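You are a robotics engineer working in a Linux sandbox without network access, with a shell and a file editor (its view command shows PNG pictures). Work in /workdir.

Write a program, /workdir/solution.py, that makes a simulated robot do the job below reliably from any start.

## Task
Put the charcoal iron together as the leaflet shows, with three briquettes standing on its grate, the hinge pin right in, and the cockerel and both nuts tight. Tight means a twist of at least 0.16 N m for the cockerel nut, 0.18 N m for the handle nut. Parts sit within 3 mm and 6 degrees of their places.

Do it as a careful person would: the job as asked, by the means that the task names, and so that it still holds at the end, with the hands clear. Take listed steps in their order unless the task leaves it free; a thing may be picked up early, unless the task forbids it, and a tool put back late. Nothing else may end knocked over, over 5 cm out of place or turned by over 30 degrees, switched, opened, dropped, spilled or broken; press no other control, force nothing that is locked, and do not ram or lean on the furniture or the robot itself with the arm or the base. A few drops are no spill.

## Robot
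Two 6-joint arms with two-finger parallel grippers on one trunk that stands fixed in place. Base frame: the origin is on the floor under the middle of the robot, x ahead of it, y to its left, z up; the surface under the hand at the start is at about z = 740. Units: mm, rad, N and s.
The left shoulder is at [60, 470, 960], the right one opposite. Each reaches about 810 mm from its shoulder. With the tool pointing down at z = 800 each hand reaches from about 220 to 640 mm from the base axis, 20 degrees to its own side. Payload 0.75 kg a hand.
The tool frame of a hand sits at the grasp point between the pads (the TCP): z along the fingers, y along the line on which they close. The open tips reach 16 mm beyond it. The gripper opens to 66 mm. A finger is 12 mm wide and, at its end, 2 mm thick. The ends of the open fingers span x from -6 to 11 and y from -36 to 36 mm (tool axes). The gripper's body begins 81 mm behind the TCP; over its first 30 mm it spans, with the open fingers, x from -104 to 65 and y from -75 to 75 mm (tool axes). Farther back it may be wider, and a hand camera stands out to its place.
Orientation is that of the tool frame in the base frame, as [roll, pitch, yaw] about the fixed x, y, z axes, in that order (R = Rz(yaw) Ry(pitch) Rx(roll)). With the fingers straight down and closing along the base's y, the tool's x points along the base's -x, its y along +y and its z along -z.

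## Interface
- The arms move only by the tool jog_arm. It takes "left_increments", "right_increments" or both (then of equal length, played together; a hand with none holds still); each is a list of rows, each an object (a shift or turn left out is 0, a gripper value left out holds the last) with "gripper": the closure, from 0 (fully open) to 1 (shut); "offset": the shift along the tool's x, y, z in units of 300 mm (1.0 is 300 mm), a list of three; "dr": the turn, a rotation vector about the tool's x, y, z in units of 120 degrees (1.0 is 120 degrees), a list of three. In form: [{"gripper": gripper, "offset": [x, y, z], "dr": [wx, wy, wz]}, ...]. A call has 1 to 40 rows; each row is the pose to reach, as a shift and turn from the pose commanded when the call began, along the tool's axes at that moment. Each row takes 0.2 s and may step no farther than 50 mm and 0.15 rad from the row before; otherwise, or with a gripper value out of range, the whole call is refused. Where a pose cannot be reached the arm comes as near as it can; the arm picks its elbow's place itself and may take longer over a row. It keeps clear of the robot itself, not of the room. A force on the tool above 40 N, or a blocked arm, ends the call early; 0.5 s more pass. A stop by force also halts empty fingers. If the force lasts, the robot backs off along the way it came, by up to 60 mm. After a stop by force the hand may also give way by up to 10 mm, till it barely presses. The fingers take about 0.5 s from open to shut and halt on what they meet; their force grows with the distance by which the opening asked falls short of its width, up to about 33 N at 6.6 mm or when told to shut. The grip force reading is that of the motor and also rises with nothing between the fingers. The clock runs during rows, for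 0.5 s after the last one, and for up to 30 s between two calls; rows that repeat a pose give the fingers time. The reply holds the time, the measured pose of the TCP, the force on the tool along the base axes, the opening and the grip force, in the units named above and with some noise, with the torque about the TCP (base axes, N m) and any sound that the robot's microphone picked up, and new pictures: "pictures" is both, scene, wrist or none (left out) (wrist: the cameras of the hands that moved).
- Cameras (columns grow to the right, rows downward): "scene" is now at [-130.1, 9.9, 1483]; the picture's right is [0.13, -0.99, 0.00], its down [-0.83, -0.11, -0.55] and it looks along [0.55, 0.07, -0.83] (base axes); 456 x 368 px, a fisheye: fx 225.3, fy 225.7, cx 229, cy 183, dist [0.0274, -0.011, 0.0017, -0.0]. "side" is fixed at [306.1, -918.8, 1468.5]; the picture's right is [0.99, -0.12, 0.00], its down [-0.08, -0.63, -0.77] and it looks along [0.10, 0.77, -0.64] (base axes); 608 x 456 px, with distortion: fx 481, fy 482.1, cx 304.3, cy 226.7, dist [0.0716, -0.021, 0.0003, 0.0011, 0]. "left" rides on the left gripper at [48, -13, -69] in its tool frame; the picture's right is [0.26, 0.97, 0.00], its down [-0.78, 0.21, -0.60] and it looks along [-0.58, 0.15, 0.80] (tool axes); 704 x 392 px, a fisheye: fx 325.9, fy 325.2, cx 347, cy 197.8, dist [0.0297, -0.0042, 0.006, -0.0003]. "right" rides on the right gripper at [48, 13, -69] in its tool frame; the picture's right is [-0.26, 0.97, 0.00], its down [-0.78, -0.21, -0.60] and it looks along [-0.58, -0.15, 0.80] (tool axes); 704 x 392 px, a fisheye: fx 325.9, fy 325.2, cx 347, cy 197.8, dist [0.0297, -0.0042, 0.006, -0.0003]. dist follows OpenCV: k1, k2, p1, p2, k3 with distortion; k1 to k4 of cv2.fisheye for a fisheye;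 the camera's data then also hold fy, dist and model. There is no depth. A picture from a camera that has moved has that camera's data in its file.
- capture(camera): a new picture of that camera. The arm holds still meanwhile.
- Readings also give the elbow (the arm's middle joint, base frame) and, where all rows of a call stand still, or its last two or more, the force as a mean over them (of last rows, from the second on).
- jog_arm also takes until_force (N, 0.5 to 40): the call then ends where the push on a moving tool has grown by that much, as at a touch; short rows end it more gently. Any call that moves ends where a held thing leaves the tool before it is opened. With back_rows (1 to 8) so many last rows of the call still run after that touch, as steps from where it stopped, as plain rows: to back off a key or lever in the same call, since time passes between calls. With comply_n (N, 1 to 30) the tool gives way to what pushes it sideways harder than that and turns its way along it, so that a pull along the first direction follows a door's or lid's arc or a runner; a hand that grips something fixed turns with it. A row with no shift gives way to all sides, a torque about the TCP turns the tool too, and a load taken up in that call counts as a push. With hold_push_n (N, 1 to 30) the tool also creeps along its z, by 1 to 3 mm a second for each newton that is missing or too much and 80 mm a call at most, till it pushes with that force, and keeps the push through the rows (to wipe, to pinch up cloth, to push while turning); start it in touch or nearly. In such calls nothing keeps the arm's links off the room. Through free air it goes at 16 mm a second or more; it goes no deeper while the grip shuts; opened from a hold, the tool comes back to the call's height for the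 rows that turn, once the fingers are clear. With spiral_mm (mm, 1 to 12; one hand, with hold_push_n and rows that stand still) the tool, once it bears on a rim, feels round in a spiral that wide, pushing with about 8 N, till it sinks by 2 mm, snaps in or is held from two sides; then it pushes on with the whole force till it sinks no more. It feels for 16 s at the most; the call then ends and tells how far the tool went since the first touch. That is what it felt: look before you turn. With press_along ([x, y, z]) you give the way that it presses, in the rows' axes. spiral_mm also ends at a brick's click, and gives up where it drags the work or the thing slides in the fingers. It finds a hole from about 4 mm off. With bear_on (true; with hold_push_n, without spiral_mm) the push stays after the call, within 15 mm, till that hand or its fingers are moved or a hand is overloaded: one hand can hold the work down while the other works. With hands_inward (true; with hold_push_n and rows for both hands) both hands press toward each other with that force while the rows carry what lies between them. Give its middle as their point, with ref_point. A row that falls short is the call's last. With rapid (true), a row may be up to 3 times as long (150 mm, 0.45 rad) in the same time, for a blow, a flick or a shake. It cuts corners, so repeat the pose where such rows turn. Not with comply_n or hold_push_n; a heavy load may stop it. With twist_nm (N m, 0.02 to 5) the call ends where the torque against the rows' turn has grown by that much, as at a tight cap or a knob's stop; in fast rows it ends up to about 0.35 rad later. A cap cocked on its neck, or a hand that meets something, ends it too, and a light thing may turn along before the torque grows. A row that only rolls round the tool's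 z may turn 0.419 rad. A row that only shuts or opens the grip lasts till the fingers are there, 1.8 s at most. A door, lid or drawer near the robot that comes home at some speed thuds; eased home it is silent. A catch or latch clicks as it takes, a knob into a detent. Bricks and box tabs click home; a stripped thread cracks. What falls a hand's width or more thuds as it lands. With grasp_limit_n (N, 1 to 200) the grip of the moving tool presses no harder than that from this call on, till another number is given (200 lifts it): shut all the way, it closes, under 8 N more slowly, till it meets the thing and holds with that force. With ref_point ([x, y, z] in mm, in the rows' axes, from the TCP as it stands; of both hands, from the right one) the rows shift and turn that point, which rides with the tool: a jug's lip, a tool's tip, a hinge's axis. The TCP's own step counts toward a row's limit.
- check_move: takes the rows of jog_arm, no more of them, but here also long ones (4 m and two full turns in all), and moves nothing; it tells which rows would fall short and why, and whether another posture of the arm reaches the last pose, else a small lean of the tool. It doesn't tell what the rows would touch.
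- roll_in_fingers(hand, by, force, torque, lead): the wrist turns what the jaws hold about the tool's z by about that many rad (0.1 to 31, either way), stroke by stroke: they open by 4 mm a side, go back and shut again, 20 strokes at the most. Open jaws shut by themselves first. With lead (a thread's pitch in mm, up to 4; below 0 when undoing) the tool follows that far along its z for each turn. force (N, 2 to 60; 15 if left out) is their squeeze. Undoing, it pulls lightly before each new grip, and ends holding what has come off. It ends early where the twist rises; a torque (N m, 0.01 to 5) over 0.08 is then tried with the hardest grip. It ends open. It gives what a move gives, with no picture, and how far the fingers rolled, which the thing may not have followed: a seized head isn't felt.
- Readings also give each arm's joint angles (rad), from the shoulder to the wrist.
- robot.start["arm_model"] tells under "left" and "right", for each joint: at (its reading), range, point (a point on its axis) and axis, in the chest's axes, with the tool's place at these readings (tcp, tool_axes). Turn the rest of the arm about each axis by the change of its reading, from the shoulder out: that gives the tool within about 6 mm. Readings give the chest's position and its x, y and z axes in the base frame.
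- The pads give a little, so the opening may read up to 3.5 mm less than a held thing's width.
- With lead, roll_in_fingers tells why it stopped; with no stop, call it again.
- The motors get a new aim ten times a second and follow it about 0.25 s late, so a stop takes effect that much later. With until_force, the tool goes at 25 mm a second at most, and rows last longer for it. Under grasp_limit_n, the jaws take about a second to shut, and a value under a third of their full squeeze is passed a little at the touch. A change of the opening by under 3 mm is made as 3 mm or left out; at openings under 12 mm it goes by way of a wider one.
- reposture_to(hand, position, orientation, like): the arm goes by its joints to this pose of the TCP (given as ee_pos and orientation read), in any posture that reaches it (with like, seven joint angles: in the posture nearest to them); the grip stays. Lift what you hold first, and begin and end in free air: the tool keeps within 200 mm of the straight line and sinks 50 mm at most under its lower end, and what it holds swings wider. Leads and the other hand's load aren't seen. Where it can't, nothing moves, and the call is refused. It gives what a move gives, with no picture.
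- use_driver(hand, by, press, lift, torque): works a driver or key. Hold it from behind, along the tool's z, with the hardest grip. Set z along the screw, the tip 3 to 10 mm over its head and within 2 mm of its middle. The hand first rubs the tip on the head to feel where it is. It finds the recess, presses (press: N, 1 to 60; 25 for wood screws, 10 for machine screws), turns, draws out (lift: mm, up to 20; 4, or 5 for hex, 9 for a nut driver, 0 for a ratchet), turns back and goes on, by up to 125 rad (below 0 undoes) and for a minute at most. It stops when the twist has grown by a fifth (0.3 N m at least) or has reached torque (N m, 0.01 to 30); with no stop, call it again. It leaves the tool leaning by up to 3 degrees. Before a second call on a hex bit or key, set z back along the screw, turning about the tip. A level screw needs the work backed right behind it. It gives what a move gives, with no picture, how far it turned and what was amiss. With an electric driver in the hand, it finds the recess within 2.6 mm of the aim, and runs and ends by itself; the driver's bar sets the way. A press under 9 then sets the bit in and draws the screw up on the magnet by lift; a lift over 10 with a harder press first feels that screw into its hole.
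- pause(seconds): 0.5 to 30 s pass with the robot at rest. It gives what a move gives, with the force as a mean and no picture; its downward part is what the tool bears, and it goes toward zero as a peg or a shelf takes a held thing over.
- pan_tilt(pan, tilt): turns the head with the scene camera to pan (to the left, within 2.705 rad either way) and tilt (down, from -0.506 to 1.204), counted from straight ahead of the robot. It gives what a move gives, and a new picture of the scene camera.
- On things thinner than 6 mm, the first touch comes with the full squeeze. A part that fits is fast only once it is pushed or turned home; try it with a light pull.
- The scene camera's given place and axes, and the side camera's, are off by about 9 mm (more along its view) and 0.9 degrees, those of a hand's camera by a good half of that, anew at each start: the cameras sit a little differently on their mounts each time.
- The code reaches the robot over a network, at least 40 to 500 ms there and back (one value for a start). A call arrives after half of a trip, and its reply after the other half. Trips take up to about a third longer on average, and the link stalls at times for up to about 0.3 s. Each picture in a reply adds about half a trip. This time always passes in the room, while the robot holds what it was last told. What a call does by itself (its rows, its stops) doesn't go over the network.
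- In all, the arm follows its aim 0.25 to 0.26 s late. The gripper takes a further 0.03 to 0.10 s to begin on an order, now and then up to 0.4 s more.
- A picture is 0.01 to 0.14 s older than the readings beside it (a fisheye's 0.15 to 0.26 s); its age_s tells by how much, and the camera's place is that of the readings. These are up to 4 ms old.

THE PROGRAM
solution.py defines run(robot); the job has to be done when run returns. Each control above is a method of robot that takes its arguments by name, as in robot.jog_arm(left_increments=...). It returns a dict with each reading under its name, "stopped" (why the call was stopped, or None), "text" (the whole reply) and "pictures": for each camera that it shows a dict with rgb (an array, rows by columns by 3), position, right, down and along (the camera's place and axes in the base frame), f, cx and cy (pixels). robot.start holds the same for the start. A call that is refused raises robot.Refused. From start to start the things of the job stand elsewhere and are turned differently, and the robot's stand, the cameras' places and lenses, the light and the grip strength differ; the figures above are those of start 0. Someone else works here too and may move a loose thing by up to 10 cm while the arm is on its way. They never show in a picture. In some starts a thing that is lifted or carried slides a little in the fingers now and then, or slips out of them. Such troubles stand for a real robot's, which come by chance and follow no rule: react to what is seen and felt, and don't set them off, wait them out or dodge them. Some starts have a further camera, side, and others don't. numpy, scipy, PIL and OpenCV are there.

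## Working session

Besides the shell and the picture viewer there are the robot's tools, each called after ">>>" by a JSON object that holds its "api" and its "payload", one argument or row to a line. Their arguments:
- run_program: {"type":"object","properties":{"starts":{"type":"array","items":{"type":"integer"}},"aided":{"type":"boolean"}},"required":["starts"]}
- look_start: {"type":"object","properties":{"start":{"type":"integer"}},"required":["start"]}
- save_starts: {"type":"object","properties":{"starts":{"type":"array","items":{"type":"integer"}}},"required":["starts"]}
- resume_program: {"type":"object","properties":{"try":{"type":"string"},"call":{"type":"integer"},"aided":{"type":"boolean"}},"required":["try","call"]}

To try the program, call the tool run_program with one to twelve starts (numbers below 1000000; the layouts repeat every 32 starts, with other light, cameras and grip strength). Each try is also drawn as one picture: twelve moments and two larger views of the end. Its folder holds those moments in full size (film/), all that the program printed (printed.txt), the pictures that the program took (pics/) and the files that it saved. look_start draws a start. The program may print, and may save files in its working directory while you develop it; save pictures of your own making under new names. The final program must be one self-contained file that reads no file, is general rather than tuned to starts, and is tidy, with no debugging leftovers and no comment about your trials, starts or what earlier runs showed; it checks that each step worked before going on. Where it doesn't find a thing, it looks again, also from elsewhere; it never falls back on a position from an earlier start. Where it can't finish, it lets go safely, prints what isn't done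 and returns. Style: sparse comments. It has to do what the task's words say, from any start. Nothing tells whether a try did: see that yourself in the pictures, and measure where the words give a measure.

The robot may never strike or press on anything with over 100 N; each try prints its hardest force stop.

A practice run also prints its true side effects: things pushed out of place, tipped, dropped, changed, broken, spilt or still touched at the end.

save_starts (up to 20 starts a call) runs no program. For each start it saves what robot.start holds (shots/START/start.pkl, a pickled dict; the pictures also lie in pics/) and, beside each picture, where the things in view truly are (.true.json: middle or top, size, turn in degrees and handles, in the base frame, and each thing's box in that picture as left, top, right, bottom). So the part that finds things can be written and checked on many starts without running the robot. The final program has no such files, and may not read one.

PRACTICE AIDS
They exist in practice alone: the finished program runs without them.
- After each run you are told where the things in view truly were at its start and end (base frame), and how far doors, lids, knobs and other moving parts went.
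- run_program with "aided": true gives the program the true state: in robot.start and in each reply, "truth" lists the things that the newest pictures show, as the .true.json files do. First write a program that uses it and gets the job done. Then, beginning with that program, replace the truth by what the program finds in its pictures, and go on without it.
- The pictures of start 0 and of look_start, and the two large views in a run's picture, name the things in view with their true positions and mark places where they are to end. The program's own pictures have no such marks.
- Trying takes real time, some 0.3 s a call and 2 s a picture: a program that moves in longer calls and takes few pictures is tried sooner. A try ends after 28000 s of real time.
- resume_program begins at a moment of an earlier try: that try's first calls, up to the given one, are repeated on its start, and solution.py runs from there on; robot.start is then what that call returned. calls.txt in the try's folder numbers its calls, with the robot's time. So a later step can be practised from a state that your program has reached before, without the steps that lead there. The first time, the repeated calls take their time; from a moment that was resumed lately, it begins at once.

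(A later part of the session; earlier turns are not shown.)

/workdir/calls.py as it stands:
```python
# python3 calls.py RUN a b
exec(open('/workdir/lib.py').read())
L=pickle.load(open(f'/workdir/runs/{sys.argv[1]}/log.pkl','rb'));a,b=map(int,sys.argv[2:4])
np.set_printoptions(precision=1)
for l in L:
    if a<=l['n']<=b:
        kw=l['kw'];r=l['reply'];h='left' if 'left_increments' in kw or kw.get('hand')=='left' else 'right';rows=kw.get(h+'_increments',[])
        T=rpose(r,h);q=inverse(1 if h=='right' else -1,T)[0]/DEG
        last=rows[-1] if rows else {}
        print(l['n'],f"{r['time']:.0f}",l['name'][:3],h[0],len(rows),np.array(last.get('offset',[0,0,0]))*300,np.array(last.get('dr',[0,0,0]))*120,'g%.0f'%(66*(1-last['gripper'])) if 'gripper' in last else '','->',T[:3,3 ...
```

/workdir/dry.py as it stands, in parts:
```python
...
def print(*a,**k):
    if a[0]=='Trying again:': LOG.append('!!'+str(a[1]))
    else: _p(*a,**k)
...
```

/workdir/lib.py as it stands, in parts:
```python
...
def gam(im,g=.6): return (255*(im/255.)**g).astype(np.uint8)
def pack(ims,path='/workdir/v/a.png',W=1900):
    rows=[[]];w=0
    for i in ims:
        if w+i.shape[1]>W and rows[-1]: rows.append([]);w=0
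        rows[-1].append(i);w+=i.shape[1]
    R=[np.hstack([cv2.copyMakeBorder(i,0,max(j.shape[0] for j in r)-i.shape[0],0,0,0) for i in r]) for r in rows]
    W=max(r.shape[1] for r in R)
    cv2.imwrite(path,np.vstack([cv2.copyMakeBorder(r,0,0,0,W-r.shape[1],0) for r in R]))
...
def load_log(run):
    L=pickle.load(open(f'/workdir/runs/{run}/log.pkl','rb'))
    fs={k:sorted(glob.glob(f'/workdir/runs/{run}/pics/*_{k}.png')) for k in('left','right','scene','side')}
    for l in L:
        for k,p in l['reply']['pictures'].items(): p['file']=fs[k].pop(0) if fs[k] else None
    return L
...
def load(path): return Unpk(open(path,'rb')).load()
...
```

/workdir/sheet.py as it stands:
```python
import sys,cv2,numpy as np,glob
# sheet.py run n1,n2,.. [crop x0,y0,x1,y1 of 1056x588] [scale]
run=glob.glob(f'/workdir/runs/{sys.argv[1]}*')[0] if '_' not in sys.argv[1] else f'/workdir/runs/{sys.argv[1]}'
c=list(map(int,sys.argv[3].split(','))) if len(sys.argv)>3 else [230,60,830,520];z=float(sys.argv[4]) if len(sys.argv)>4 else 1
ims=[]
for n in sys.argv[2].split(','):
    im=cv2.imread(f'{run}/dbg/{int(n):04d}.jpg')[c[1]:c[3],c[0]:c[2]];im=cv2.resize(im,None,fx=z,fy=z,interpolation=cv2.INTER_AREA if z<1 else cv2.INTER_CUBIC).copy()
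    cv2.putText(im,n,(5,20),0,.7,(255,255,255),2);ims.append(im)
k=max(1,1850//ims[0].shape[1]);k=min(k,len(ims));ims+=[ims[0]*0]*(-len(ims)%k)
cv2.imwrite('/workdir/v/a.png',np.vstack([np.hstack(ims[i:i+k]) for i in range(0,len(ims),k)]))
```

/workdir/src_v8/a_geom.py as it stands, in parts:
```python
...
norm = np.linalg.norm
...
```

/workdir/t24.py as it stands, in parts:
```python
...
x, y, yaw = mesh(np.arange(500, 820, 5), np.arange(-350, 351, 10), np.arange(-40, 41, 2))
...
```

```bash
cd /workdir; cut -c1-330 dry_s0.txt dry_s1.txt | grep -v " OK " | cut -c1-200; grep -c " OK " dry_s0.txt dry_s1.txt; echo; sed -n '/^25[0-9] /,/^29[0-9] /p' runs/032_start180/trace.txt | cut -c1-170 | head -40
```

```text
5 FAIL at 0 sim436 calls192 cpu46 {'put handle': 1, 'drag': 3, 'slip': 8, 'put shutter': 4} 
    handl:l0 l0 | handl:l0 l0 | D460,98,168 | D360,64,103 | D352,122,78 | shutt:r0 r0 r35 r55 | !!SLIP shutter [297.   1. 746.] [0. 0. 1.] | shutt:r35 r55 | !!SLIP shutter [388.   0. 746.] [0. 0. 1.] 
   LIMIT left -0.03 briquette
8 FAIL at 4 sim729 calls303 cpu113 {'put shutter': 2, 'put handle': 1, 'drag': 9, 'slip': 2, 'put long sleeve': 1} 
    shutt:r20 r20 | shutt:r20 r20 | handl:l0 l0 | handl:l0 l0 | D449,144,-100 | D407,102,-26 | D402,97,-29 | shutt:r0 r0 l45 l45 | shutt:r0 r0 l45 l45 | shutt:l45 l45 | shutt:l45 l45 | grate:l0 l0 | !
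15 FAIL at 5 sim667 calls283 cpu123 {'put handle': 1, 'drag': 8, 'put shutter': 1, 'put briquette': 1, 'slip': 1} 
    handl:l0 l0 | handl:l0 l0 | D291,113,101 | shutt:r0 r0 r45 r45 | shutt:r0 r0 r45 r45 | shutt:r45 r45 | shutt:r45 r45 | grate:l0 l0 | grate:l0 l0 | briqu:l0 l0 | briqu:l0 l0 | briqu:l30 l30 l0 l0 |
   LIMIT left -0.03 nut
21 FAIL at 3 sim645 calls258 cpu180 {'put short sleeve': 1, 'put handle': 1, 'put lid': 1, 'drag': 7, 'put briquette': 1, 'slip': 1} 
    short:r15 r15 | short:r15 r15 | handl:l15 l15 | handl:l15 l15 | lid:l0 l0 | lid:l0 l0 | D313,0,44 | D315,71,93 | shutt:r25 r65 | shutt:r25 r65 | grate:l0 l0 | grate:l0 l0 | briqu:l30 l30 l0 l0 | b
   LIMIT right -0.03 hinge pin
   LIMIT left -0.03 short sleeve
   LIMIT left -0.03 short sleeve
23 FAIL at 5 sim829 calls345 cpu129 {'put briquette': 2, 'put lid': 1, 'put handle': 1, 'drag': 11, 'slip': 2} 
    briqu:l15 l15 | briqu:l15 l15 | lid:l0 l0 | lid:l0 l0 | handl:l0 l0 | handl:l0 l0 | D362,27,37 | D335,80,90 | shutt:r35 r55 | shutt:r35 r55 | grate:l0 l0 | grate:l0 l0 | briqu:l30 l30 l0 l0 | briq
   LIMIT left -0.03 short sleeve
26 FAIL at 11 sim1213 calls521 cpu66 {'put long sleeve': 1, 'put lid': 1, 'put handle': 1, 'drag': 3, 'slip': 5, 'put shutter': 1, 'put briquette': 2, 'watch': 1, 'put cockerel': 2, 'put short sleeve'
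    long :l0 l0 | long :l0 l0 | lid:l0 l0 | lid:l0 l0 | handl:l15 l15 | handl:l15 l15 | D510,54,178 | D400,136,84 | shutt:r38 r38 r35 r55 | !!SLIP shutter [550.  21. 746.] [0. 0. 1.] | shutt:r38 r38 r
29 FAIL at 10 sim1351 calls589 cpu131 {'put handle': 2, 'drag': 13, 'slip': 6, 'put briquette': 1, 'put short sleeve': 2, 'watch': 1, 'put cockerel': 4} [('hin', 200, 37)]
    handl:r0 r0 | handl:r0 r0 | D422,40,99 | D357,90,81 | D343,89,78 | shutt:r35 r55 | shutt:r35 r55 | grate:l0 l0 | !!SLIP grate [499. 433. 768.] [0. 0. 1.] | grate:l0 l0 | grate:l0 l0 | briqu:l15 l1
   LIMIT left -0.03 cockerel
   LIMIT left -0.03 cockerel
30 FAIL at 7 sim1041 calls466 cpu163 {'put handle': 1, 'drag': 10, 'slip': 8, 'put briquette': 3, 'put long sleeve': 1, 'watch': 1, 'put cockerel': 2} [('hin', 160, 41)]
    handl:l0 l0 | handl:l0 l0 | D466,127,80 | D419,149,37 | shutt:r0 r0 r45 r45 | !!SLIP shutter [390.  41. 746.] [0. 0. 1.] | shutt:r45 r45 | shutt:r45 r45 | grate:l15 l15 | !!SLIP grate [504. 389. 7
dry_s0.txt:13
dry_s1.txt:11

251 668s == CK 4 cpu87
252 670s look l briquette:0.54/1.00[-0.5  0.  -1.2][ 0.3 -0.3 -0.3]
252 670s seated briquette[382.  78. 782.] [-0.4  0.2 -1.2] [ 0.1 -0.4 -0.2] score0.54 n309 share1.00
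252 670s == CK 5 cpu88
252 670s plan lid[402. 480. 791.] l0@[402. 480.] l0@[394. 142.]
253 676s look l lid:0.84/0.62[ 0.9 -0.   0.4][-0.  -0.2  0.2]
254 679s look l lid:0.75/0.41[ 0.4 -0.5  0.4][-0.2  0.3  0. ]
255 681s look l lid:0.75/0.33[0.4 0.2 0.7][-0.1  0.3 -0. ]
257 684s reached l gap27.1 F[ 1. -0.  3.] [-1.2  0.  -0.4]
258 685s close l gap17.7 F[-2. -1.  3.] w17.8
259 687s look l lid:0.78/0.28[ 0.2 -0.2  0.1][-0.2  0.2  0.1]
259 687s == CK 5 cpu89
259 687s plan lid[403. 480. 847.] l0@[403. 480.] l0@[394. 142.]
262 700s look l body:- lid:0.76/0.28[-0.5 -0.4 -0.2][ 0.1 -0.1  0.1]
263 704s look l body:0.77/0.31[ 0.1 -1.  -0.6][-0.6 -0.1  0.2] lid:0.57/0.28[-0.6 -0.3 -0.3][-0.1 -0.   0. ]
264 708s look l body:0.79/0.40[ 0.5 -1.  -1.1][-0.8 -0.3  0.1] lid:0.54/0.29[-0.8 -0.5 -0.5][-0.2 -0.3  0. ]
267 715s look l lid:-
268 717s approach l gap17.7 F[-1.  1. -3.] [-0.2  0.7 -0.7]
269 718s slide l gap17.7 F[ 0. -1. -3.] 15.5 [ 0.4  0.6 -0.4] 0.4
270 720s !! Trying again: the left arm was halted: stopped in row 4 (left hand): the held thing left the tool; the commanded pose is now the measured one
270 720s lost lid[395. 139. 886.]
271 721s == CK 5 cpu90
273 728s identify missing ['lid']
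274 733s identify missing ['lid']
275 738s identify missing ['lid']
277 746s identify missing ['lid']
278 752s identify missing ['lid']
279 758s identify missing ['lid']
296 825s identify missing ['lid']
```

View /workdir/runs/032_start180/film.png

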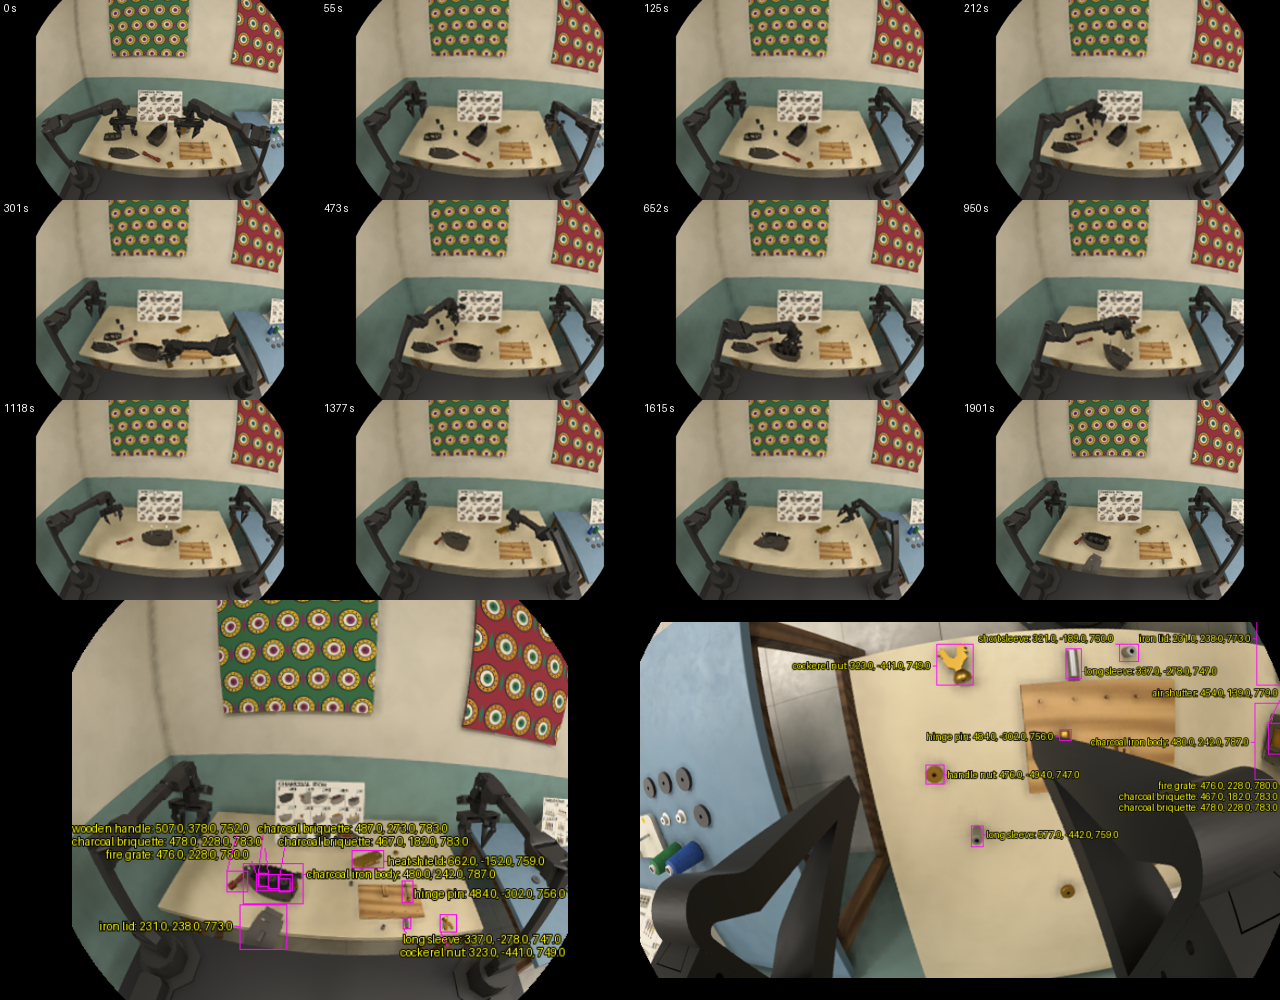

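```bash
cd /workdir && grep -l "left the tool" runs/*/printed.txt | xargs grep -c "left the tool"; python3 calls.py 032_start180 265 274 | cut -c1-260; python3 - <<'E'
exec(open('/workdir/lib.py').read())
L=load_log('032_start180')
ims=[cv2.imread('/workdir/runs/032_start180/dbg/%04d.jpg'%n) for n in (264,267)]
ims=[cv2.resize(i,(704,392),interpolation=cv2.INTER_AREA) for i in ims]
for l in L:
    if 271<l['n']<280:
        for k,p in l['reply']['pictures'].items(): ims.append(gam(cv2.imread(p['file']))[::-1,::-1].copy())
pack(ims[:6],W=1500)
E
```

```text
runs/016_start12/printed.txt:1
runs/028_start100/printed.txt:1
runs/030_start148/printed.txt:4
runs/031_start3/printed.txt:1
runs/031_start9/printed.txt:2
runs/032_start180/printed.txt:1
runs/032_start190/printed.txt:1
265 712 jog l 13 [-37.3 150.7  28.9] [ 0.7  1.  -0.5]  -> [389.5 120.9 888.5] q [ -6.5  74.6 -52.9] gap 17.7 F [-6.  7. -7.] 0.0 
266 713 jog l 5 [-0.9 -5.  16.8] [0.6 0.4 0. ]  -> [387.5 122.5 873.7] q [ -6.6  72.9 -52.2] gap 17.7 F [-3.  4. -5.] 0.01 
267 715 jog l 4 [-1.1  0.2  5.6] [-0.1 -0.1  0.5]  -> [388.1 121.7 870.4] q [ -6.6  71.7 -52.3] gap 17.7 F [ 1. -1. -3.] 0.05 
268 717 jog l 3 [-0.5 -0.3  4.6] [0.1 0.1 0.2]  -> [388.1 121.3 865.7] q [ -6.5  71.4 -52.6] gap 17.7 F [-1.  1. -3.] 0.01 
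269 718 jog l 4 [-1.  -0.6  8.4] [ 0.1 -0.  -0.2]  -> [387.4 121.4 857.4] q [ -6.5  70.  -52.6] gap 17.7 F [ 0. -1. -3.] 0.02 
270 720 jog l 4 [-5.1  3.5 -0.8] [-0.6 -0.4 -0.1]  -> [389.7 118.  857.5] q [ -6.5  69.9 -52.5] gap 0.0 F [ 3. -4.  0.] 0.02 stopped in row 4 (left hand): the held thing left 
271 721 jog l 1 [0 0 0] [0 0 0] g20 -> [389.6 117.8 857.5] q [ -6.5  70.  -52.4] gap 20.0 F [-1.  1. -1.] -0.05 
272 722 rep l 0 [0 0 0] [0 0 0]  -> [389.6 117.8 857.5] q [ -6.5  70.  -52.4] gap 20.0 F [-0.  1.  0.] -0.07 
273 728 jog l 23 [ -1.8   3.4 -79.3] [-4. 38. 56.] g66 -> [388.1 107.8 937.3] q [-40.4  88.9 -93.6] gap 66.0 F [-2.  6. -0.] -0.08 
274 733 jog l 13 [ 62.4 -66.3   9.9] [-25.1  -7.6  14.7] g66 -> [417.2 176.5 983.6] q [ -24.8   61.4 -126.4] gap 66.0 F [ 6. -6.  1.] 0.07 
```

View /workdir/v/a.png

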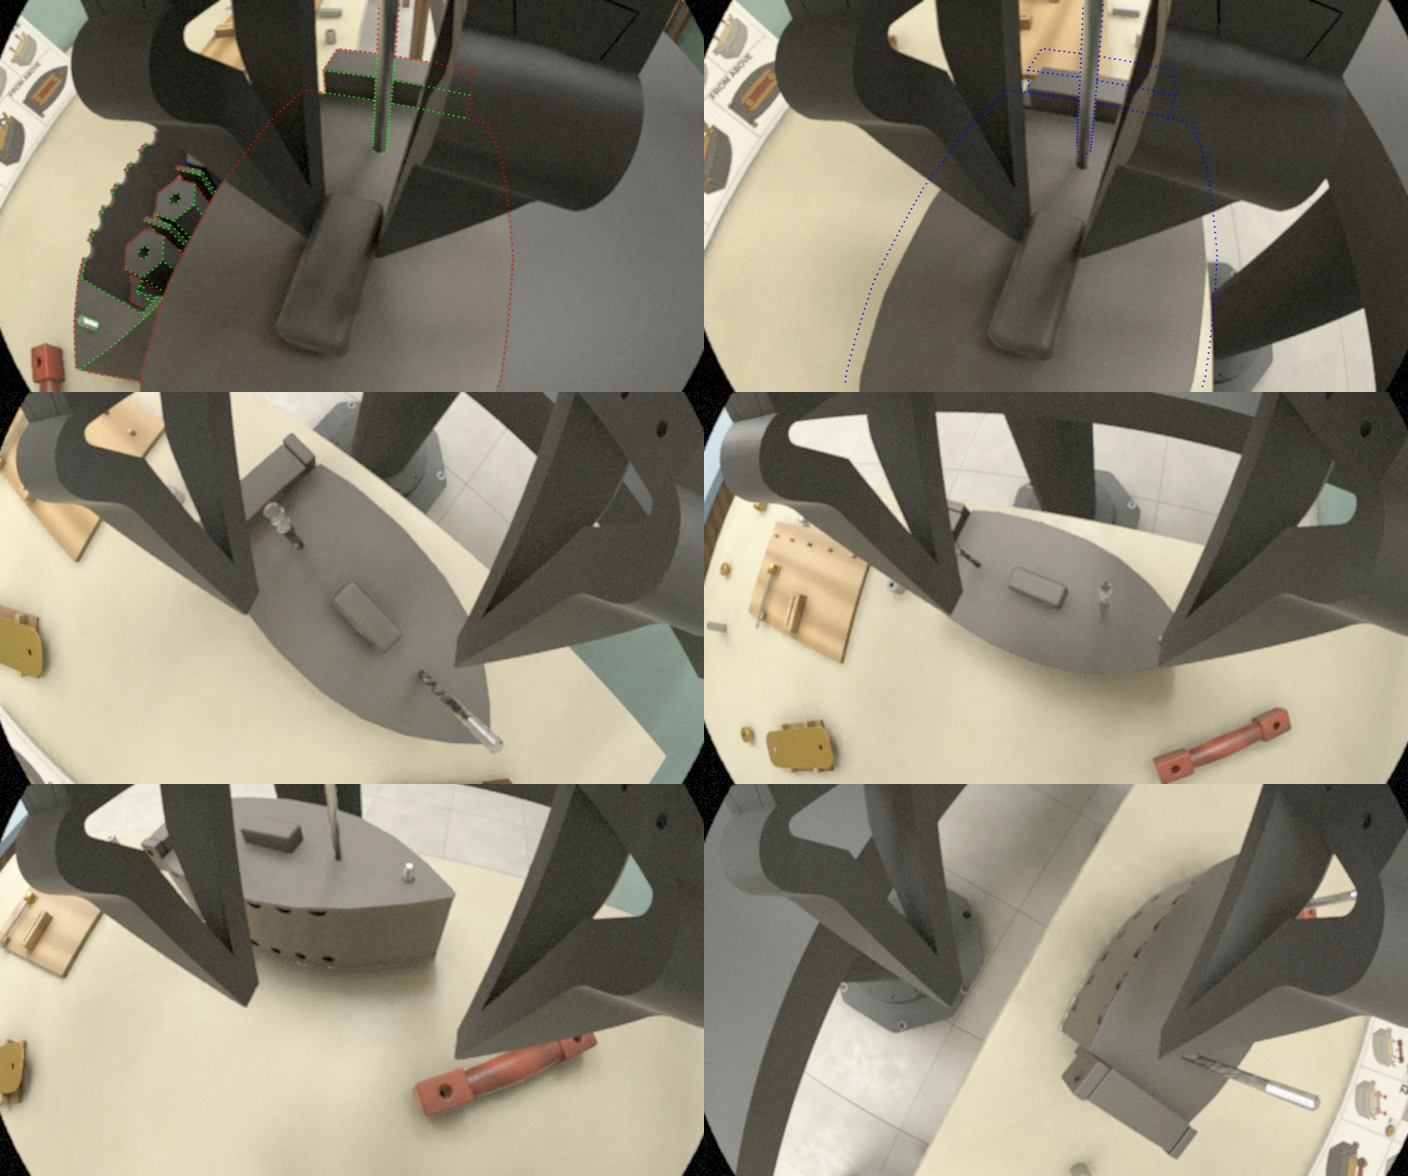

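```bash
cd /workdir && sed -n '/^80[0-9] /,/^858 /p' runs/032_start172/trace.txt | cut -c1-200
```

```text
800 1866s look r nut:0.61/1.00[ 0.1 -0.3  1.4][ 0.1 -0.5 -1.4]
800 1866s seated nut[ 359. -103.  913.] [-0.3 -0.2  1.3] [-0.4 -0.1 -1.1] score0.61 n307 share1.00
800 1866s == CK 15 cpu162
800 1866s plan nut[ 551. -544.  747.] r0@[ 551. -544.] r0@[337.   5.]
802 1874s look r nut:0.68/1.00[ 0.9  0.8 -3.4][ 0.6 -0.2 -0. ]
803 1876s look r nut:0.72/1.00[ 0.5 -0.1 -0.4][-0.6 -1.8 -0.8]
804 1877s look r nut:0.77/1.00[ 0.  -0.2  0.2][-0.4 -0.6 -0.5]
806 1880s reached r gap36.0 F[ 2. -1.  3.] [-0.8  0.3  0.6]
807 1881s close r gap24.5 F[ 1. -1.  3.] w25.9
808 1883s look r nut:0.69/1.00[-0.5 -0.   0. ][-0.4 -0.2  0.4]
808 1883s == CK 15 cpu163
808 1883s plan nut[ 551. -544.  802.] r0@[ 551. -544.] r0@[337.   5.]
811 1897s look r lid:0.58/0.50[ 0.2 -0.6  0. ][-0.1  0.2  0.2] nut:0.61/0.96[-0.2 -0.   0.5][ 0.2 -0.5 -0.2]
812 1899s look r lid:0.54/0.45[ 0.2 -0.4  0.2][-0.4 -0.1  0.1] nut:0.63/1.00[-0.2 -0.   0.3][-0.1 -0.  -0.1]
813 1900s look r lid:0.56/0.40[-0.1  0.2  0.3][0.1 0.  0. ] nut:0.58/1.00[-0.4  0.   0.4][-0.4  0.7  0.1]
814 1902s approach r gap24.5 F[-5. -7. -1.] [ 0.3 -0.5 -0.5]
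819 1908s bear r gap23.9 F[-2. -3.  5.] -5.6 [-1.1 -0.3 -4.4]
823 1922s pulled r gap23.6 F[ -5.  -7. -18.] False 6.1 1.0
828 1929s close r gap24.2 F[-4. -7. -1.] w25.9
829 1933s stroke r gap23.6 F[3. 4. 4.] 148.0 [-0.1  1.5  2.6] [-0.01, 0.12, 0.05] False [0. 0. 0.]
833 1940s close r gap0.0 F[ 2.  3. -2.] w25.9
835 1942s !! Trying again: the nut was not gripped well
835 1942s == CK 15 cpu164
836 1944s look r nut:-
836 1944s seated nut[338.   5. 912.] [0. 0. 0.] [ 0.  0. -0.] score0.04 n285 share1.00
837 1949s look r nut:-
837 1949s seated nut[338.   5. 912.] [0. 0. 0.] [ 0.  0. -0.] score0.01 n208 share1.00
838 1953s look r nut:-
838 1953s seated nut[338.   5. 912.] [0. 0. 0.] [ 0.  0. -0.] score0.09 n194 share0.90
838 1953s lost nut[338.   5. 912.]
841 1966s identify missing ['nut']
842 1975s identify missing ['nut']
843 1982s identify missing ['nut']
846 1998s identify missing ['nut']
848 2006s identify missing ['nut']
850 2016s identify missing ['nut']
854 2034s look r nut:0.69/1.00[-28.6   0.3  -1.8][  0.5  -1.  -17.9]
854 2034s !! Trying again: there is no room to grip the nut
854 2034s == CK 15 cpu179
855 2035s look r nut:0.72/1.00[ 0.  -1.2 -0.9][-1.   0.1 -1.8]
855 2035s seated nut[359.  24. 911.] [ 0.6  0.2 -0.5] [ 0.1 -0.2 -1.2] score0.72 n197 share1.00
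856 2038s look r nut:0.61/1.00[ 2.3 -2.  -2.4][-1.2  0.7  3.1]
856 2038s !! Trying again: there is no room to grip the nut
856 2038s == CK 15 cpu180
857 2040s look r nut:0.59/1.00[ 3.  -1.8 -2.8][-4.3 -3.  -1.5]
857 2040s seated nut[358.  25. 912.] [ 0.1  1.6 -0.7] [ 0.  -0.3 -1. ] score0.59 n201 share1.00
858 2042s look r nut:0.63/1.00[ 1.  -1.  -2.5][-3.1 -2.6 -0.1]
```

```bash
cd /workdir && python3 calls.py 032_start172 818 836 | cut -c1-260; cat calls.py | head -30
```

```text
818 1907 jog r 3 [-0.2 -0.4  2.5] [ 0.2 -0.1  0.3]  -> [335.6   5.3 931.1] q [   3.8   88.1 -150.7] gap 24.5 F [ 9. 13.  1.] 0.01 
819 1908 jog r 3 [-0.5  1.8 18.5] [-0.8 -1.4  0.1]  -> [336.1   5.5 930.8] q [   3.9   87.9 -150.3] gap 23.9 F [-2. -3.  5.] -0.08 
820 1913 jog r 22 [ 4.9  0.4 -4.7] [  0.4  -0.2 130.4]  -> [336.    5.7 930.4] q [  4.   89.4 -20.8] gap 23.9 F [-2. -5.  5.] 0.05 
821 1918 jog r 22 [  2.5   0.2 -11.7] [ -1.3  -1.2 130.2]  -> [336.2   5.8 930.2] q [  4.3  88.2 109.2] gap 23.6 F [ 5. 10.  1.] 0.05 
822 1920 jog r 8 [ 2.4 -1.6  0.3] [-0.1 -0.2 35.2]  -> [336.    5.8 930. ] q [  3.9  87.6 145.1] gap 23.6 F [ 6. 11.  0.] 0.06 
823 1922 jog r 5 [  3.1   0.3 -12.5] [-0.6  0.7 -0.7]  -> [335.6   5.3 931. ] q [  3.8  88.2 145.2] gap 23.6 F [ -5.  -7. -18.] -0.03 
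824 1923 jog r 4 [-1.8 -1.2 10. ] [ 0.5 -0.3  0.1]  -> [335.9   5.5 930.9] q [  4.   87.5 145. ] gap 23.6 F [ 7. 12.  2.] 0.01 
825 1924 jog r 1 [0 0 0] [0 0 0] g34 -> [336.2   6.2 931.4] q [  3.9  87.3 145. ] gap 33.8 F [ 5.  7. -0.] 0.01 
826 1927 jog r 13 [0. 0. 0.] [ 0.   0.  64.2]  -> [336.1   7.4 934.4] q [   3.9   87.5 -150.5] gap 33.8 F [ 4.  8. -1.] 0.02 
827 1928 jog r 2 [ 0.   4.8 18.4] [-1.  -2.1  0.5]  -> [335.4   5.8 926.5] q [   3.9   87.6 -150.8] gap 33.8 F [-5. -9. -1.] -0.01 
828 1929 jog r 1 [0 0 0] [0 0 0] g0 -> [334.8   5.1 924.5] q [   3.9   87.9 -150.7] gap 24.2 F [-4. -7. -1.] -0.01 
829 1933 jog r 17 [0. 0. 0.] [  0.   0. -64.]  -> [336.3   4.6 923.8] q [  4.1  88.4 144.7] gap 23.6 F [3. 4. 4.] 0.05 
830 1934 jog r 1 [0 0 0] [0 0 0] g34 -> [336.3   5.  920.6] q [  4.1  87.6 144.9] gap 33.8 F [5. 8. 3.] 0.04 
831 1938 jog r 13 [0. 0. 0.] [ 0.  0. 64.]  -> [366.5 -15.5 922.8] q [   3.    88.3 -149.3] gap 32.9 F [ -2. -15.  -3.] -0.22 
832 1938 jog r 2 [ -0.7  -4.  -15.9] [ 1.   1.7 -0.4]  -> [365.9 -15.7 922.8] q [   3.    88.2 -150.1] gap 32.5 F [ 6. -4. -5.] -0.12 
833 1940 jog r 1 [0 0 0] [0 0 0] g0 -> [333.4   4.9 924. ] q [   3.9   88.1 -150.8] gap 0.0 F [ 2.  3. -2.] 0.03 
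834 1940 jog r 1 [0 0 0] [0 0 0] g36 -> [333.9   5.9 926.6] q [   4.    88.  -150.8] gap 36.0 F [ 5.  9. -1.] -0.04 
835 1942 jog r 6 [  1.9   0.8 -18.5] [-0.6 -1.   0.3]  -> [336.1   6.5 958.9] q [   4.    93.6 -150.6] gap 36.0 F [ -8. -13.  -3.] 0.02 
836 1944 jog r 3 [ -1.7   0.  -11.6] [ 0.5  1.  -0.4]  -> [335.9   6.  960.4] q [   4.1   94.1 -150.6] gap 36.0 F [-2. -3. -3.] -0.02 
# python3 calls.py RUN a b
exec(open('/workdir/lib.py').read())
L=pickle.load(open(f'/workdir/runs/{sys.argv[1]}/log.pkl','rb'));a,b=map(int,sys.argv[2:4])
np.set_printoptions(precision=1)
for l in L:
    if a<=l['n']<=b:
        kw=l['kw'];r=l['reply'];h='left' if 'left_increments' in kw or kw.get('hand')=='left' else 'right';rows=kw.get(h+'_increments',[])
        T=rpose(r,h);q=inverse(1 if h=='right' else -1,T)[0]/DEG
        last=rows[-1] if rows else {}
        print(l['n'],f"{r['time']:.0f}",l['name'][:3],h[0],len(rows),np.array(last.get('offset',[0,0,0]))*300,np.array(last.get('dr',[0,0,0]))*120,'g%.0f'%(66*(1-last['gripper'])) if 'gripper' in last else '','->',T[:3,3],'q',q[3:],'gap',r[h+'_finger_gap'],'F',np.round(r[h+'_wrist_force']),r[h+'_ft_torque'][2],(r['stopped'] or '')[:50])
```

```bash
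cd /workdir && for r in 032_start166 032_start172 032_start190 030_start159 029_start132 029_start143 029_start151; do echo $r; grep -E " (stroke|pulled) " runs/$r/trace.txt | sed -E 's/.*pulled.*(True|False) (.*)/\n P \2:/; s/.*stroke (.) gap([0-9.]+) F\[[^]]*\] +[-0-9.]+ \[ *([-0-9.]+) +([-0-9.]+) +([-0-9.]+) *\].*\] (True|False).*/ \5\6/; s/False//; s/True/T/' | tr -d '\n' | sed 's/ P /\n P /g'; echo; done
```

```text
032_start166

 P 6.6 0.1: -0.6 0.8 0.3 -0.8 0.5 -1.3 -0.6 -1.1 -0.9 0.7 0.T 0.T
 P 6.7 0.3: -0.1 0.2 0.6 -0. -1. -0.6 0.T 0.T
 P 5.3 0.5: 0.6 -0.2 -0.1 0.9 1.7 0.6 0.T 0.T
032_start172

 P 4.8 -0.0: -2.5 -0.5 -0.8 -0.8 -0.7 0.3 -1.2 -1.1 -0.5 -1. 0.T 0.T
 P 6.9 0.7: 0.5 0.8 0.9 1.3 1. 0.5 0.T 0.T
 P 6.1 1.0: 2.6
032_start190

 P 7.6 4.9:
 P 7.8 4.3:
 P 8.1 4.7:
 P 6.5 -0.0: 1.9 -0.6 0.9 0.4 -0.3 -0.3 -0.8 -0.4 0.1 -1.6 0.T 0.T
 P 6.6 0.2: -1.5 -1.1 0.3 -0.4 3.2 2.6 0.T 0.T
 P 5.5 0.4: 0.8 0.7 0.9 0. 0.9 0.1 0.T 0.T
030_start159

 P 7.0 0.1: -2.4 -1.4 0.7 -1.5 -1.6 0.5 -1.6 -2.1 -0.7 -1.4 0.T 0.T
 P 6.6 0.1: 1.4 0.7 1.4 1. 0.7 1.2 0.T 0.T
 P 6.3 0.7: 0.2 0.4 0.7 -3.5 1.9 1. 0.T 0.T
029_start132

 P 6.7 0.4: 2.6 -0.4 0.1 0.7 0.6 -0.1 0. 0.5 0.2 -0.1 0.T 0.T
 P 5.7 0.7: 0.4 -0.1 0.8 0.2 0.2 0.5 0.T 0.T
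 P 5.7 1.3: 0.6 0.1 0.8 0.8 -1.3 -1.6 0.T 0.T
029_start143

 P 4.9 0.3: -0.3 -0.5 -0.2 -0.3 0. -0.4 -0.1 -0.2 0.1 -0.7 0.T 0.T
 P 6.7 0.1: 0.8 -0.1 0.4 0.6 -0.3 -0.3 0.T 0.T
 P 5.8 0.2: 0.9 1.2 0.4 0.5 0.6 0.7 0.T 0.T
029_start151

 P 6.1 0.0: 0.6 0.3 1.3 0.3 0.6 1.2 1.8 0.7 -0. 0.7 0.T 0.T
 P 6.4 0.2: 1.1 1.2 1. 0.5 1.1 1.4 0.T 0.T
 P 5.3 0.4: -0.1 -0.1 0.1 -0.2 1.1 -1. 0.T 0.T
```

```bash
cd /workdir && cat > slips.py <<'E'
exec(open('/workdir/lib.py').read())
for f in sorted(glob.glob('/workdir/runs/*/log.pkl')):
    run=f.split('/')[-2]
    if run<'016' or run=='031_start3': continue
    L=pickle.load(open(f,'rb'));tr=open(f'/workdir/runs/{run}/trace.txt').read().split('\n') if os.path.exists(f'/workdir/runs/{run}/trace.txt') else []
    for i,l in enumerate(L):
        if 'left the tool' in (l['reply']['stopped'] or ''):
            h='left' if 'left hand' in l['reply']['stopped'] else 'right'
            j=max(k for k in range(i) if 'grasp_limit_n' in L[k]['kw'])
            P=np.array([x['reply'][h+'_ee_pos'] for x in L[j:i+1]])
            what=[t for t in tr if t.startswith(f"{l['n']} ") and 'lost' in t]
            print(run,l['n'],f"calls {i-j} dt {l['reply']['time']-L[j]['reply']['time']:.1f} dist {norm(np.diff(P,axis=0),axis=1).sum():.0f}",P[-1].round(),what[0].split('lost')[1] if what else '')
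E
python3 slips.py; echo; grep -hE "look . .*:[0-9.]+/" runs/0{28,29,30,32}*/trace.txt -H | python3 -c "
import sys,re
for l in sys.stdin:
    run=l.split('/')[1];ms=re.findall(r'([a-z ]+):([0-9.]+)/([0-9.]+)\[([^]]*)\]\[([^]]*)\]',l)
    if len(ms)==2:
        n,s,_,a,b=ms[1];a=list(map(float,a.split()));b=list(map(float,b.split()))
        if max(map(abs,a))>3.5: print(run,l.split(':')[1].split()[0],n,s,a,b)
"
```

```text
016_start12 251 calls 2 dt 6.3 dist 93 [542. -66. 830.]  briquette[542. -65. 809.]
028_start100 231 calls 2 dt 4.7 dist 124 [688. 434. 902.]  briquette[685. 437. 885.]
030_start148 172 calls 1 dt 2.0 dist 47 [577. 260. 826.]  briquette[584. 257. 809.]
030_start148 397 calls 1 dt 1.7 dist 30 [ 389. -494.  793.]  cockerel[ 371. -509.  778.]
030_start148 588 calls 2 dt 5.7 dist 130 [ 334. -143.  895.]  short sleeve[ 340. -147.  881.]
030_start148 698 calls 2 dt 8.3 dist 257 [534. -72. 974.]  shield[539. -79. 957.]
031_start9 74 calls 3 dt 8.1 dist 264 [ 488. -482.  814.]  shield[ 489. -481.  804.]
031_start9 90 calls 2 dt 6.8 dist 97 [377.  49. 813.]  handle[385.  46. 808.]
032_start180 270 calls 12 dt 35.0 dist 963 [390. 118. 858.]  lid[395. 139. 886.]
032_start190 94 calls 1 dt 2.1 dist 53 [497. -92. 810.]  shutter[520. -87. 799.]

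028_start100 299  lid 0.46 [-0.1, 1.3, 4.4] [0.7, 1.9, -0.6]
028_start119 207  briquette 0.36 [-0.2, -0.2, -5.3] [-0.6, 0.2, -0.3]
028_start119 208  briquette 0.36 [-0.2, -0.2, -5.3] [-0.6, 0.2, -0.1]
028_start119 209  briquette 0.38 [-0.2, -0.2, -5.2] [-0.7, 0.3, -0.2]
028_start119 217  briquette 0.38 [0.1, 0.7, -4.8] [0.5, -0.0, -0.4]
028_start119 218  briquette 0.36 [0.1, 0.7, -4.7] [0.5, -0.1, -0.3]
028_start119 219  briquette 0.36 [0.1, 0.7, -4.8] [0.6, -0.1, -0.3]
028_start119 227  briquette 0.38 [-0.1, 0.4, -4.8] [0.1, 0.1, -0.4]
028_start119 228  briquette 0.36 [0.0, 0.4, -4.7] [0.1, -0.1, -0.4]
028_start119 229  briquette 0.34 [0.1, 0.4, -4.7] [0.1, -0.1, -0.3]
028_start119 237  briquette 0.38 [0.1, 0.7, -4.5] [0.3, -0.1, -0.2]
028_start119 238  briquette 0.35 [0.1, 0.8, -4.4] [0.4, -0.1, -0.4]
028_start119 239  briquette 0.34 [0.1, 0.7, -4.5] [0.4, -0.0, -0.4]
028_start119 247  briquette 0.38 [-0.0, 0.3, -4.5] [-0.0, 0.1, -0.3]
028_start119 248  briquette 0.34 [-0.0, 0.3, -4.5] [-0.1, 0.0, -0.4]
028_start119 249  briquette 0.36 [0.0, 0.3, -4.5] [-0.0, 0.0, -0.3]
028_start119 257  briquette 0.37 [-0.0, 0.6, -4.3] [0.3, 0.2, -0.3]
028_start119 498  cockerel 0.46 [-3.6, -0.2, 1.4] [-0.2, 4.8, 0.3]
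029_start132 358  hinge pin 0.64 [-4.8, -11.7, -1.0] [-3.9, 2.4, 10.8]
029_start140 396  hinge pin 0.68 [-10.3, -19.3, -3.6] [-4.5, 4.7, 3.3]
029_start140 468  cockerel 0.49 [0.8, 0.7, 3.8] [0.1, 1.1, 0.1]
029_start140 645  short sleeve 0.36 [0.6, -0.2, -3.6] [-1.4, 2.8, 1.0]
029_start140 654  short sleeve 0.44 [0.3, -0.4, -3.6] [-3.0, 5.6, 0.0]
029_start140 660  short sleeve 0.61 [-4.2, 3.5, 2.6] [6.1, 2.3, -0.7]
029_start140 693  short sleeve 0.36 [0.7, 0.1, -3.8] [-0.8, 3.0, 0.4]
029_start140 737  short sleeve 0.53 [-0.2, 1.0, 17.0] [0.9, 0.5, -1.1]
029_start143 436  short sleeve 0.36 [-0.7, -0.2, -3.7] [2.7, -1.7, 0.6]
030_start159 422  hinge pin 0.56 [-4.2, -14.6, -3.0] [-4.9, 1.6, -8.5]
032_start166 540  short sleeve 0.44 [-0.8, -0.2, -4.1] [1.6, -2.3, -0.8]
032_start166 542  short sleeve 0.42 [-0.5, -0.1, -3.6] [1.7, -2.8, -0.3]
032_start166 661  long sleeve 0.57 [-0.5, 0.5, -3.8] [0.7, -1.2, -0.8]
032_start172 131  grate 0.52 [-2.1, 0.5, 5.7] [-0.1, 3.0, -0.3]
032_start172 132  grate 0.52 [-1.9, 0.5, 4.9] [-0.0, 2.8, -0.3]
032_start172 133  grate 0.51 [-1.6, 0.3, 4.0] [-0.0, 2.4, -0.2]
032_start172 137  grate 0.46 [-2.1, 0.7, 5.2] [0.3, 2.0, -0.6]
032_start172 405  hinge pin 0.72 [-2.5, -6.1, 2.3] [7.1, -1.7, 23.5]
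032_start180 145  grate 0.48 [-0.2, 0.2, -4.2] [-0.1, -0.1, -0.1]
032_start190 137  grate 0.53 [-0.4, 2.3, -9.6] [1.7, 0.0, -0.1]
032_start190 161  briquette 0.37 [0.5, -0.5, -5.6] [-1.2, -0.6, 0.2]
032_start190 162  briquette 0.38 [0.6, -0.6, -5.6] [-1.2, -0.7, 0.4]
032_start190 374  hinge pin 0.55 [-2.7, -3.8, 2.3] [-2.9, 6.4, 13.4]
```

```bash
cd /workdir && sed -n '/^39[6-9] /,/^415 /p' runs/032_start166/trace.txt | cut -c1-170; echo; sed -n '/^61[5-9] /,/^648 /p' runs/032_start166/trace.txt | cut -c1-170
```

```text
398 987s bear l gap7.2 F[ 0. -1.  9.] 2.1 [-2.1  0.8 -5.6]
401 992s look l cockerel:0.46/0.79[-0.4  0.2  1.7][ 0.1  0.9 -0.1]
401 992s == CK 7 cpu145
401 992s plan cockerel[493. 210. 767.] l0@[493. 210.] l0@[392.  88.]
402 995s look l cockerel:0.53/1.00[-0.4  1.5  2.9][ 0.1  1.7 -0.5]
403 998s look l cockerel:0.41/1.00[-0.4  0.2  0.4][0.2 0.1 0. ]
404 999s look l cockerel:0.37/0.96[ 0.9 -0.4  0.9][-1.   0.7  0.4]
405 1002s !! Trying again: the cockerel seems to have moved
405 1002s == CK 7 cpu146
405 1002s plan cockerel[492. 210. 767.] l0@[492. 210.] l0@[392.  88.]
407 1012s look l cockerel:0.46/1.00[-1.3 -0.2  1.7][-0.6  2.1  0.9]
408 1014s look l cockerel:0.52/1.00[-2.9 -0.4  2.8][-0.4  2.6  0.6]
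409 1016s look l cockerel:0.50/0.92[-0.7 -0.2  0.6][-0.   0.9  0.1]
411 1019s reached l gap16.6 F[ 1. -1.  2.] [ 0.1  0.2 -0.4]
412 1020s close l gap7.6 F[-0.  0.  5.] w7
413 1022s look l cockerel:0.48/0.67[-1.4 -0.2  2.9][0.3 1.1 0.4]
413 1022s == CK 7 cpu147
413 1022s plan cockerel[491. 210. 821.] l2@[491. 210.] l1@[392.  88.]
414 1028s look l lid:0.61/0.31[-2.  -0.8  0.4][ 0.2 -0.   0.2] cockerel:0.47/0.68[ 0.1 -0.4  0.8][-0.2 -0.8 -0.8]
415 1030s look l lid:0.49/0.51[-0.5 -0.5 -0.9][-0.2  0.2  0.1] cockerel:0.50/0.68[-0.3  0.1  0.3][ 0.3 -0.2 -0.4]

617 1452s == CK 11 cpu161
618 1453s look r long sleeve:0.51/0.89[ 0.3 -0.1 -4.4][-0.3  0.4  2. ]
618 1453s seated long sleeve[359. -68. 860.] [-0.1  0.1 -1.6] [-0.2  0.2  0. ] score0.51 n118 share0.89
618 1453s == CK 12 cpu162
618 1453s plan long sleeve[ 784. -350.  759.] r45@[ 784. -350.] r45@[ 580. -420.] r15@[ 580. -420.] r15@[383.  40.]
620 1464s look r long sleeve:0.74/1.00[ 0.8 -0.4 -1.2][ 0.2 -0.6 -2.1]
621 1467s look r long sleeve:0.43/1.00[-0.6 -0.3 -0.4][-0.2  0.1 -1.9]
622 1468s look r long sleeve:0.36/1.00[-0.3 -0.3 -0.1][-0.4  0.5  1.6]
623 1471s !! Trying again: the long sleeve seems to have moved
623 1471s == CK 12 cpu163
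623 1471s plan long sleeve[ 784. -350.  759.] r45@[ 784. -350.] r45@[ 580. -420.] r15@[ 580. -420.] r15@[383.  40.]
624 1473s look r long sleeve:0.73/1.00[ 1.2 -0.1 -0.9][ 0.1 -0.5 -1. ]
625 1476s look r long sleeve:0.50/1.00[-0.3 -0.1 -0. ][ 0.3  0.1 -0.9]
626 1477s look r long sleeve:0.38/1.00[-0.7 -0.4 -0.1][-0.3  0.4  1. ]
628 1480s reached r gap25.9 F[-10.  -4.   2.] [1.2 0.  4.1]
629 1482s !! Trying again: the fingers did not get round the long sleeve
629 1482s == CK 12 cpu164
629 1482s plan long sleeve[ 784. -350.  759.] r45@[ 784. -350.] r45@[ 580. -420.] r15@[ 580. -420.] r15@[383.  40.]
630 1485s look r long sleeve:0.71/1.00[ 1.5 -0.1 -1.2][ 0.  -0.4 -0.6]
631 1487s look r long sleeve:0.37/1.00[-0.6 -0.4  0.3][ 0.1  0.1 -1.1]
632 1489s !! Trying again: the long sleeve seems to have moved
632 1489s == CK 12 cpu165
632 1489s plan long sleeve[ 784. -350.  759.] r45@[ 784. -350.] r45@[ 580. -420.] r15@[ 580. -420.] r15@[383.  40.]
634 1501s look r long sleeve:0.87/0.53[ 4.7 -1.2 -1.8][-0.3 -2.1 -2.1]
635 1503s look r long sleeve:0.78/0.80[ 1.4 -0.1 -1.4][-0.1 -0.3  0.5]
636 1504s look r long sleeve:0.83/1.00[ 1.1 -0.4  0.4][-0.2 -1.  -0.8]
638 1507s reached r gap25.9 F[-2. -0.  3.] [ 0.6 -0.1  0.7]
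639 1508s close r gap14.8 F[ 1. -1.  2.] w16.2
640 1510s look r long sleeve:0.74/0.82[-0.2 -0.4 -0. ][-0.1  1.2 -1.6]
640 1510s == CK 12 cpu167
640 1510s plan long sleeve[ 785. -351.  813.] r45@[ 785. -351.] r46@[ 580. -420.] r15@[ 580. -420.] r15@[383.  40.]
641 1516s look r long sleeve:0.69/0.82[-0.1 -0.3 -0.1][-0.2 -0.  -0.5]
645 1522s bear r gap14.8 F[-1.  1.  7.] -0.4 [-2.6 -1.4 -3.1]
648 1526s look r long sleeve:0.77/0.51[ 0.3 -1.2 -1.6][0.3 1.4 2.7]
```

```bash
cd /workdir && python3 sheet.py 032_start166 403,404,409,621,622,626 330,130,730,480 1.5; python3 calls.py 032_start166 626 628 | cut -c1-200
```

```text
626 1477 jog r 4 [-12.5  -2.9  11.7] [ 0.   0.1 -0.2] g26 -> [ 773.9 -347.2  792.6] q [ -13.4   25.1 -162.6] gap 25.9 F [-12.  -3.   3.] -0.07 
627 1479 jog r 4 [-6.7 -0.4  6.1] [ 0.1 -0.1 -0. ]  -> [ 774.7 -346.2  783.3] q [ -13.6   24.7 -162.3] gap 25.9 F [-13.  -3.   4.] -0.02 
628 1480 jog r 3 [-10.6   0.4   4.4] [-0.  -0.9 -0.2]  -> [ 772.8 -346.2  775.1] q [ -13.6   24.7 -162.5] gap 25.9 F [-10.  -4.   2.] -0.01 
```

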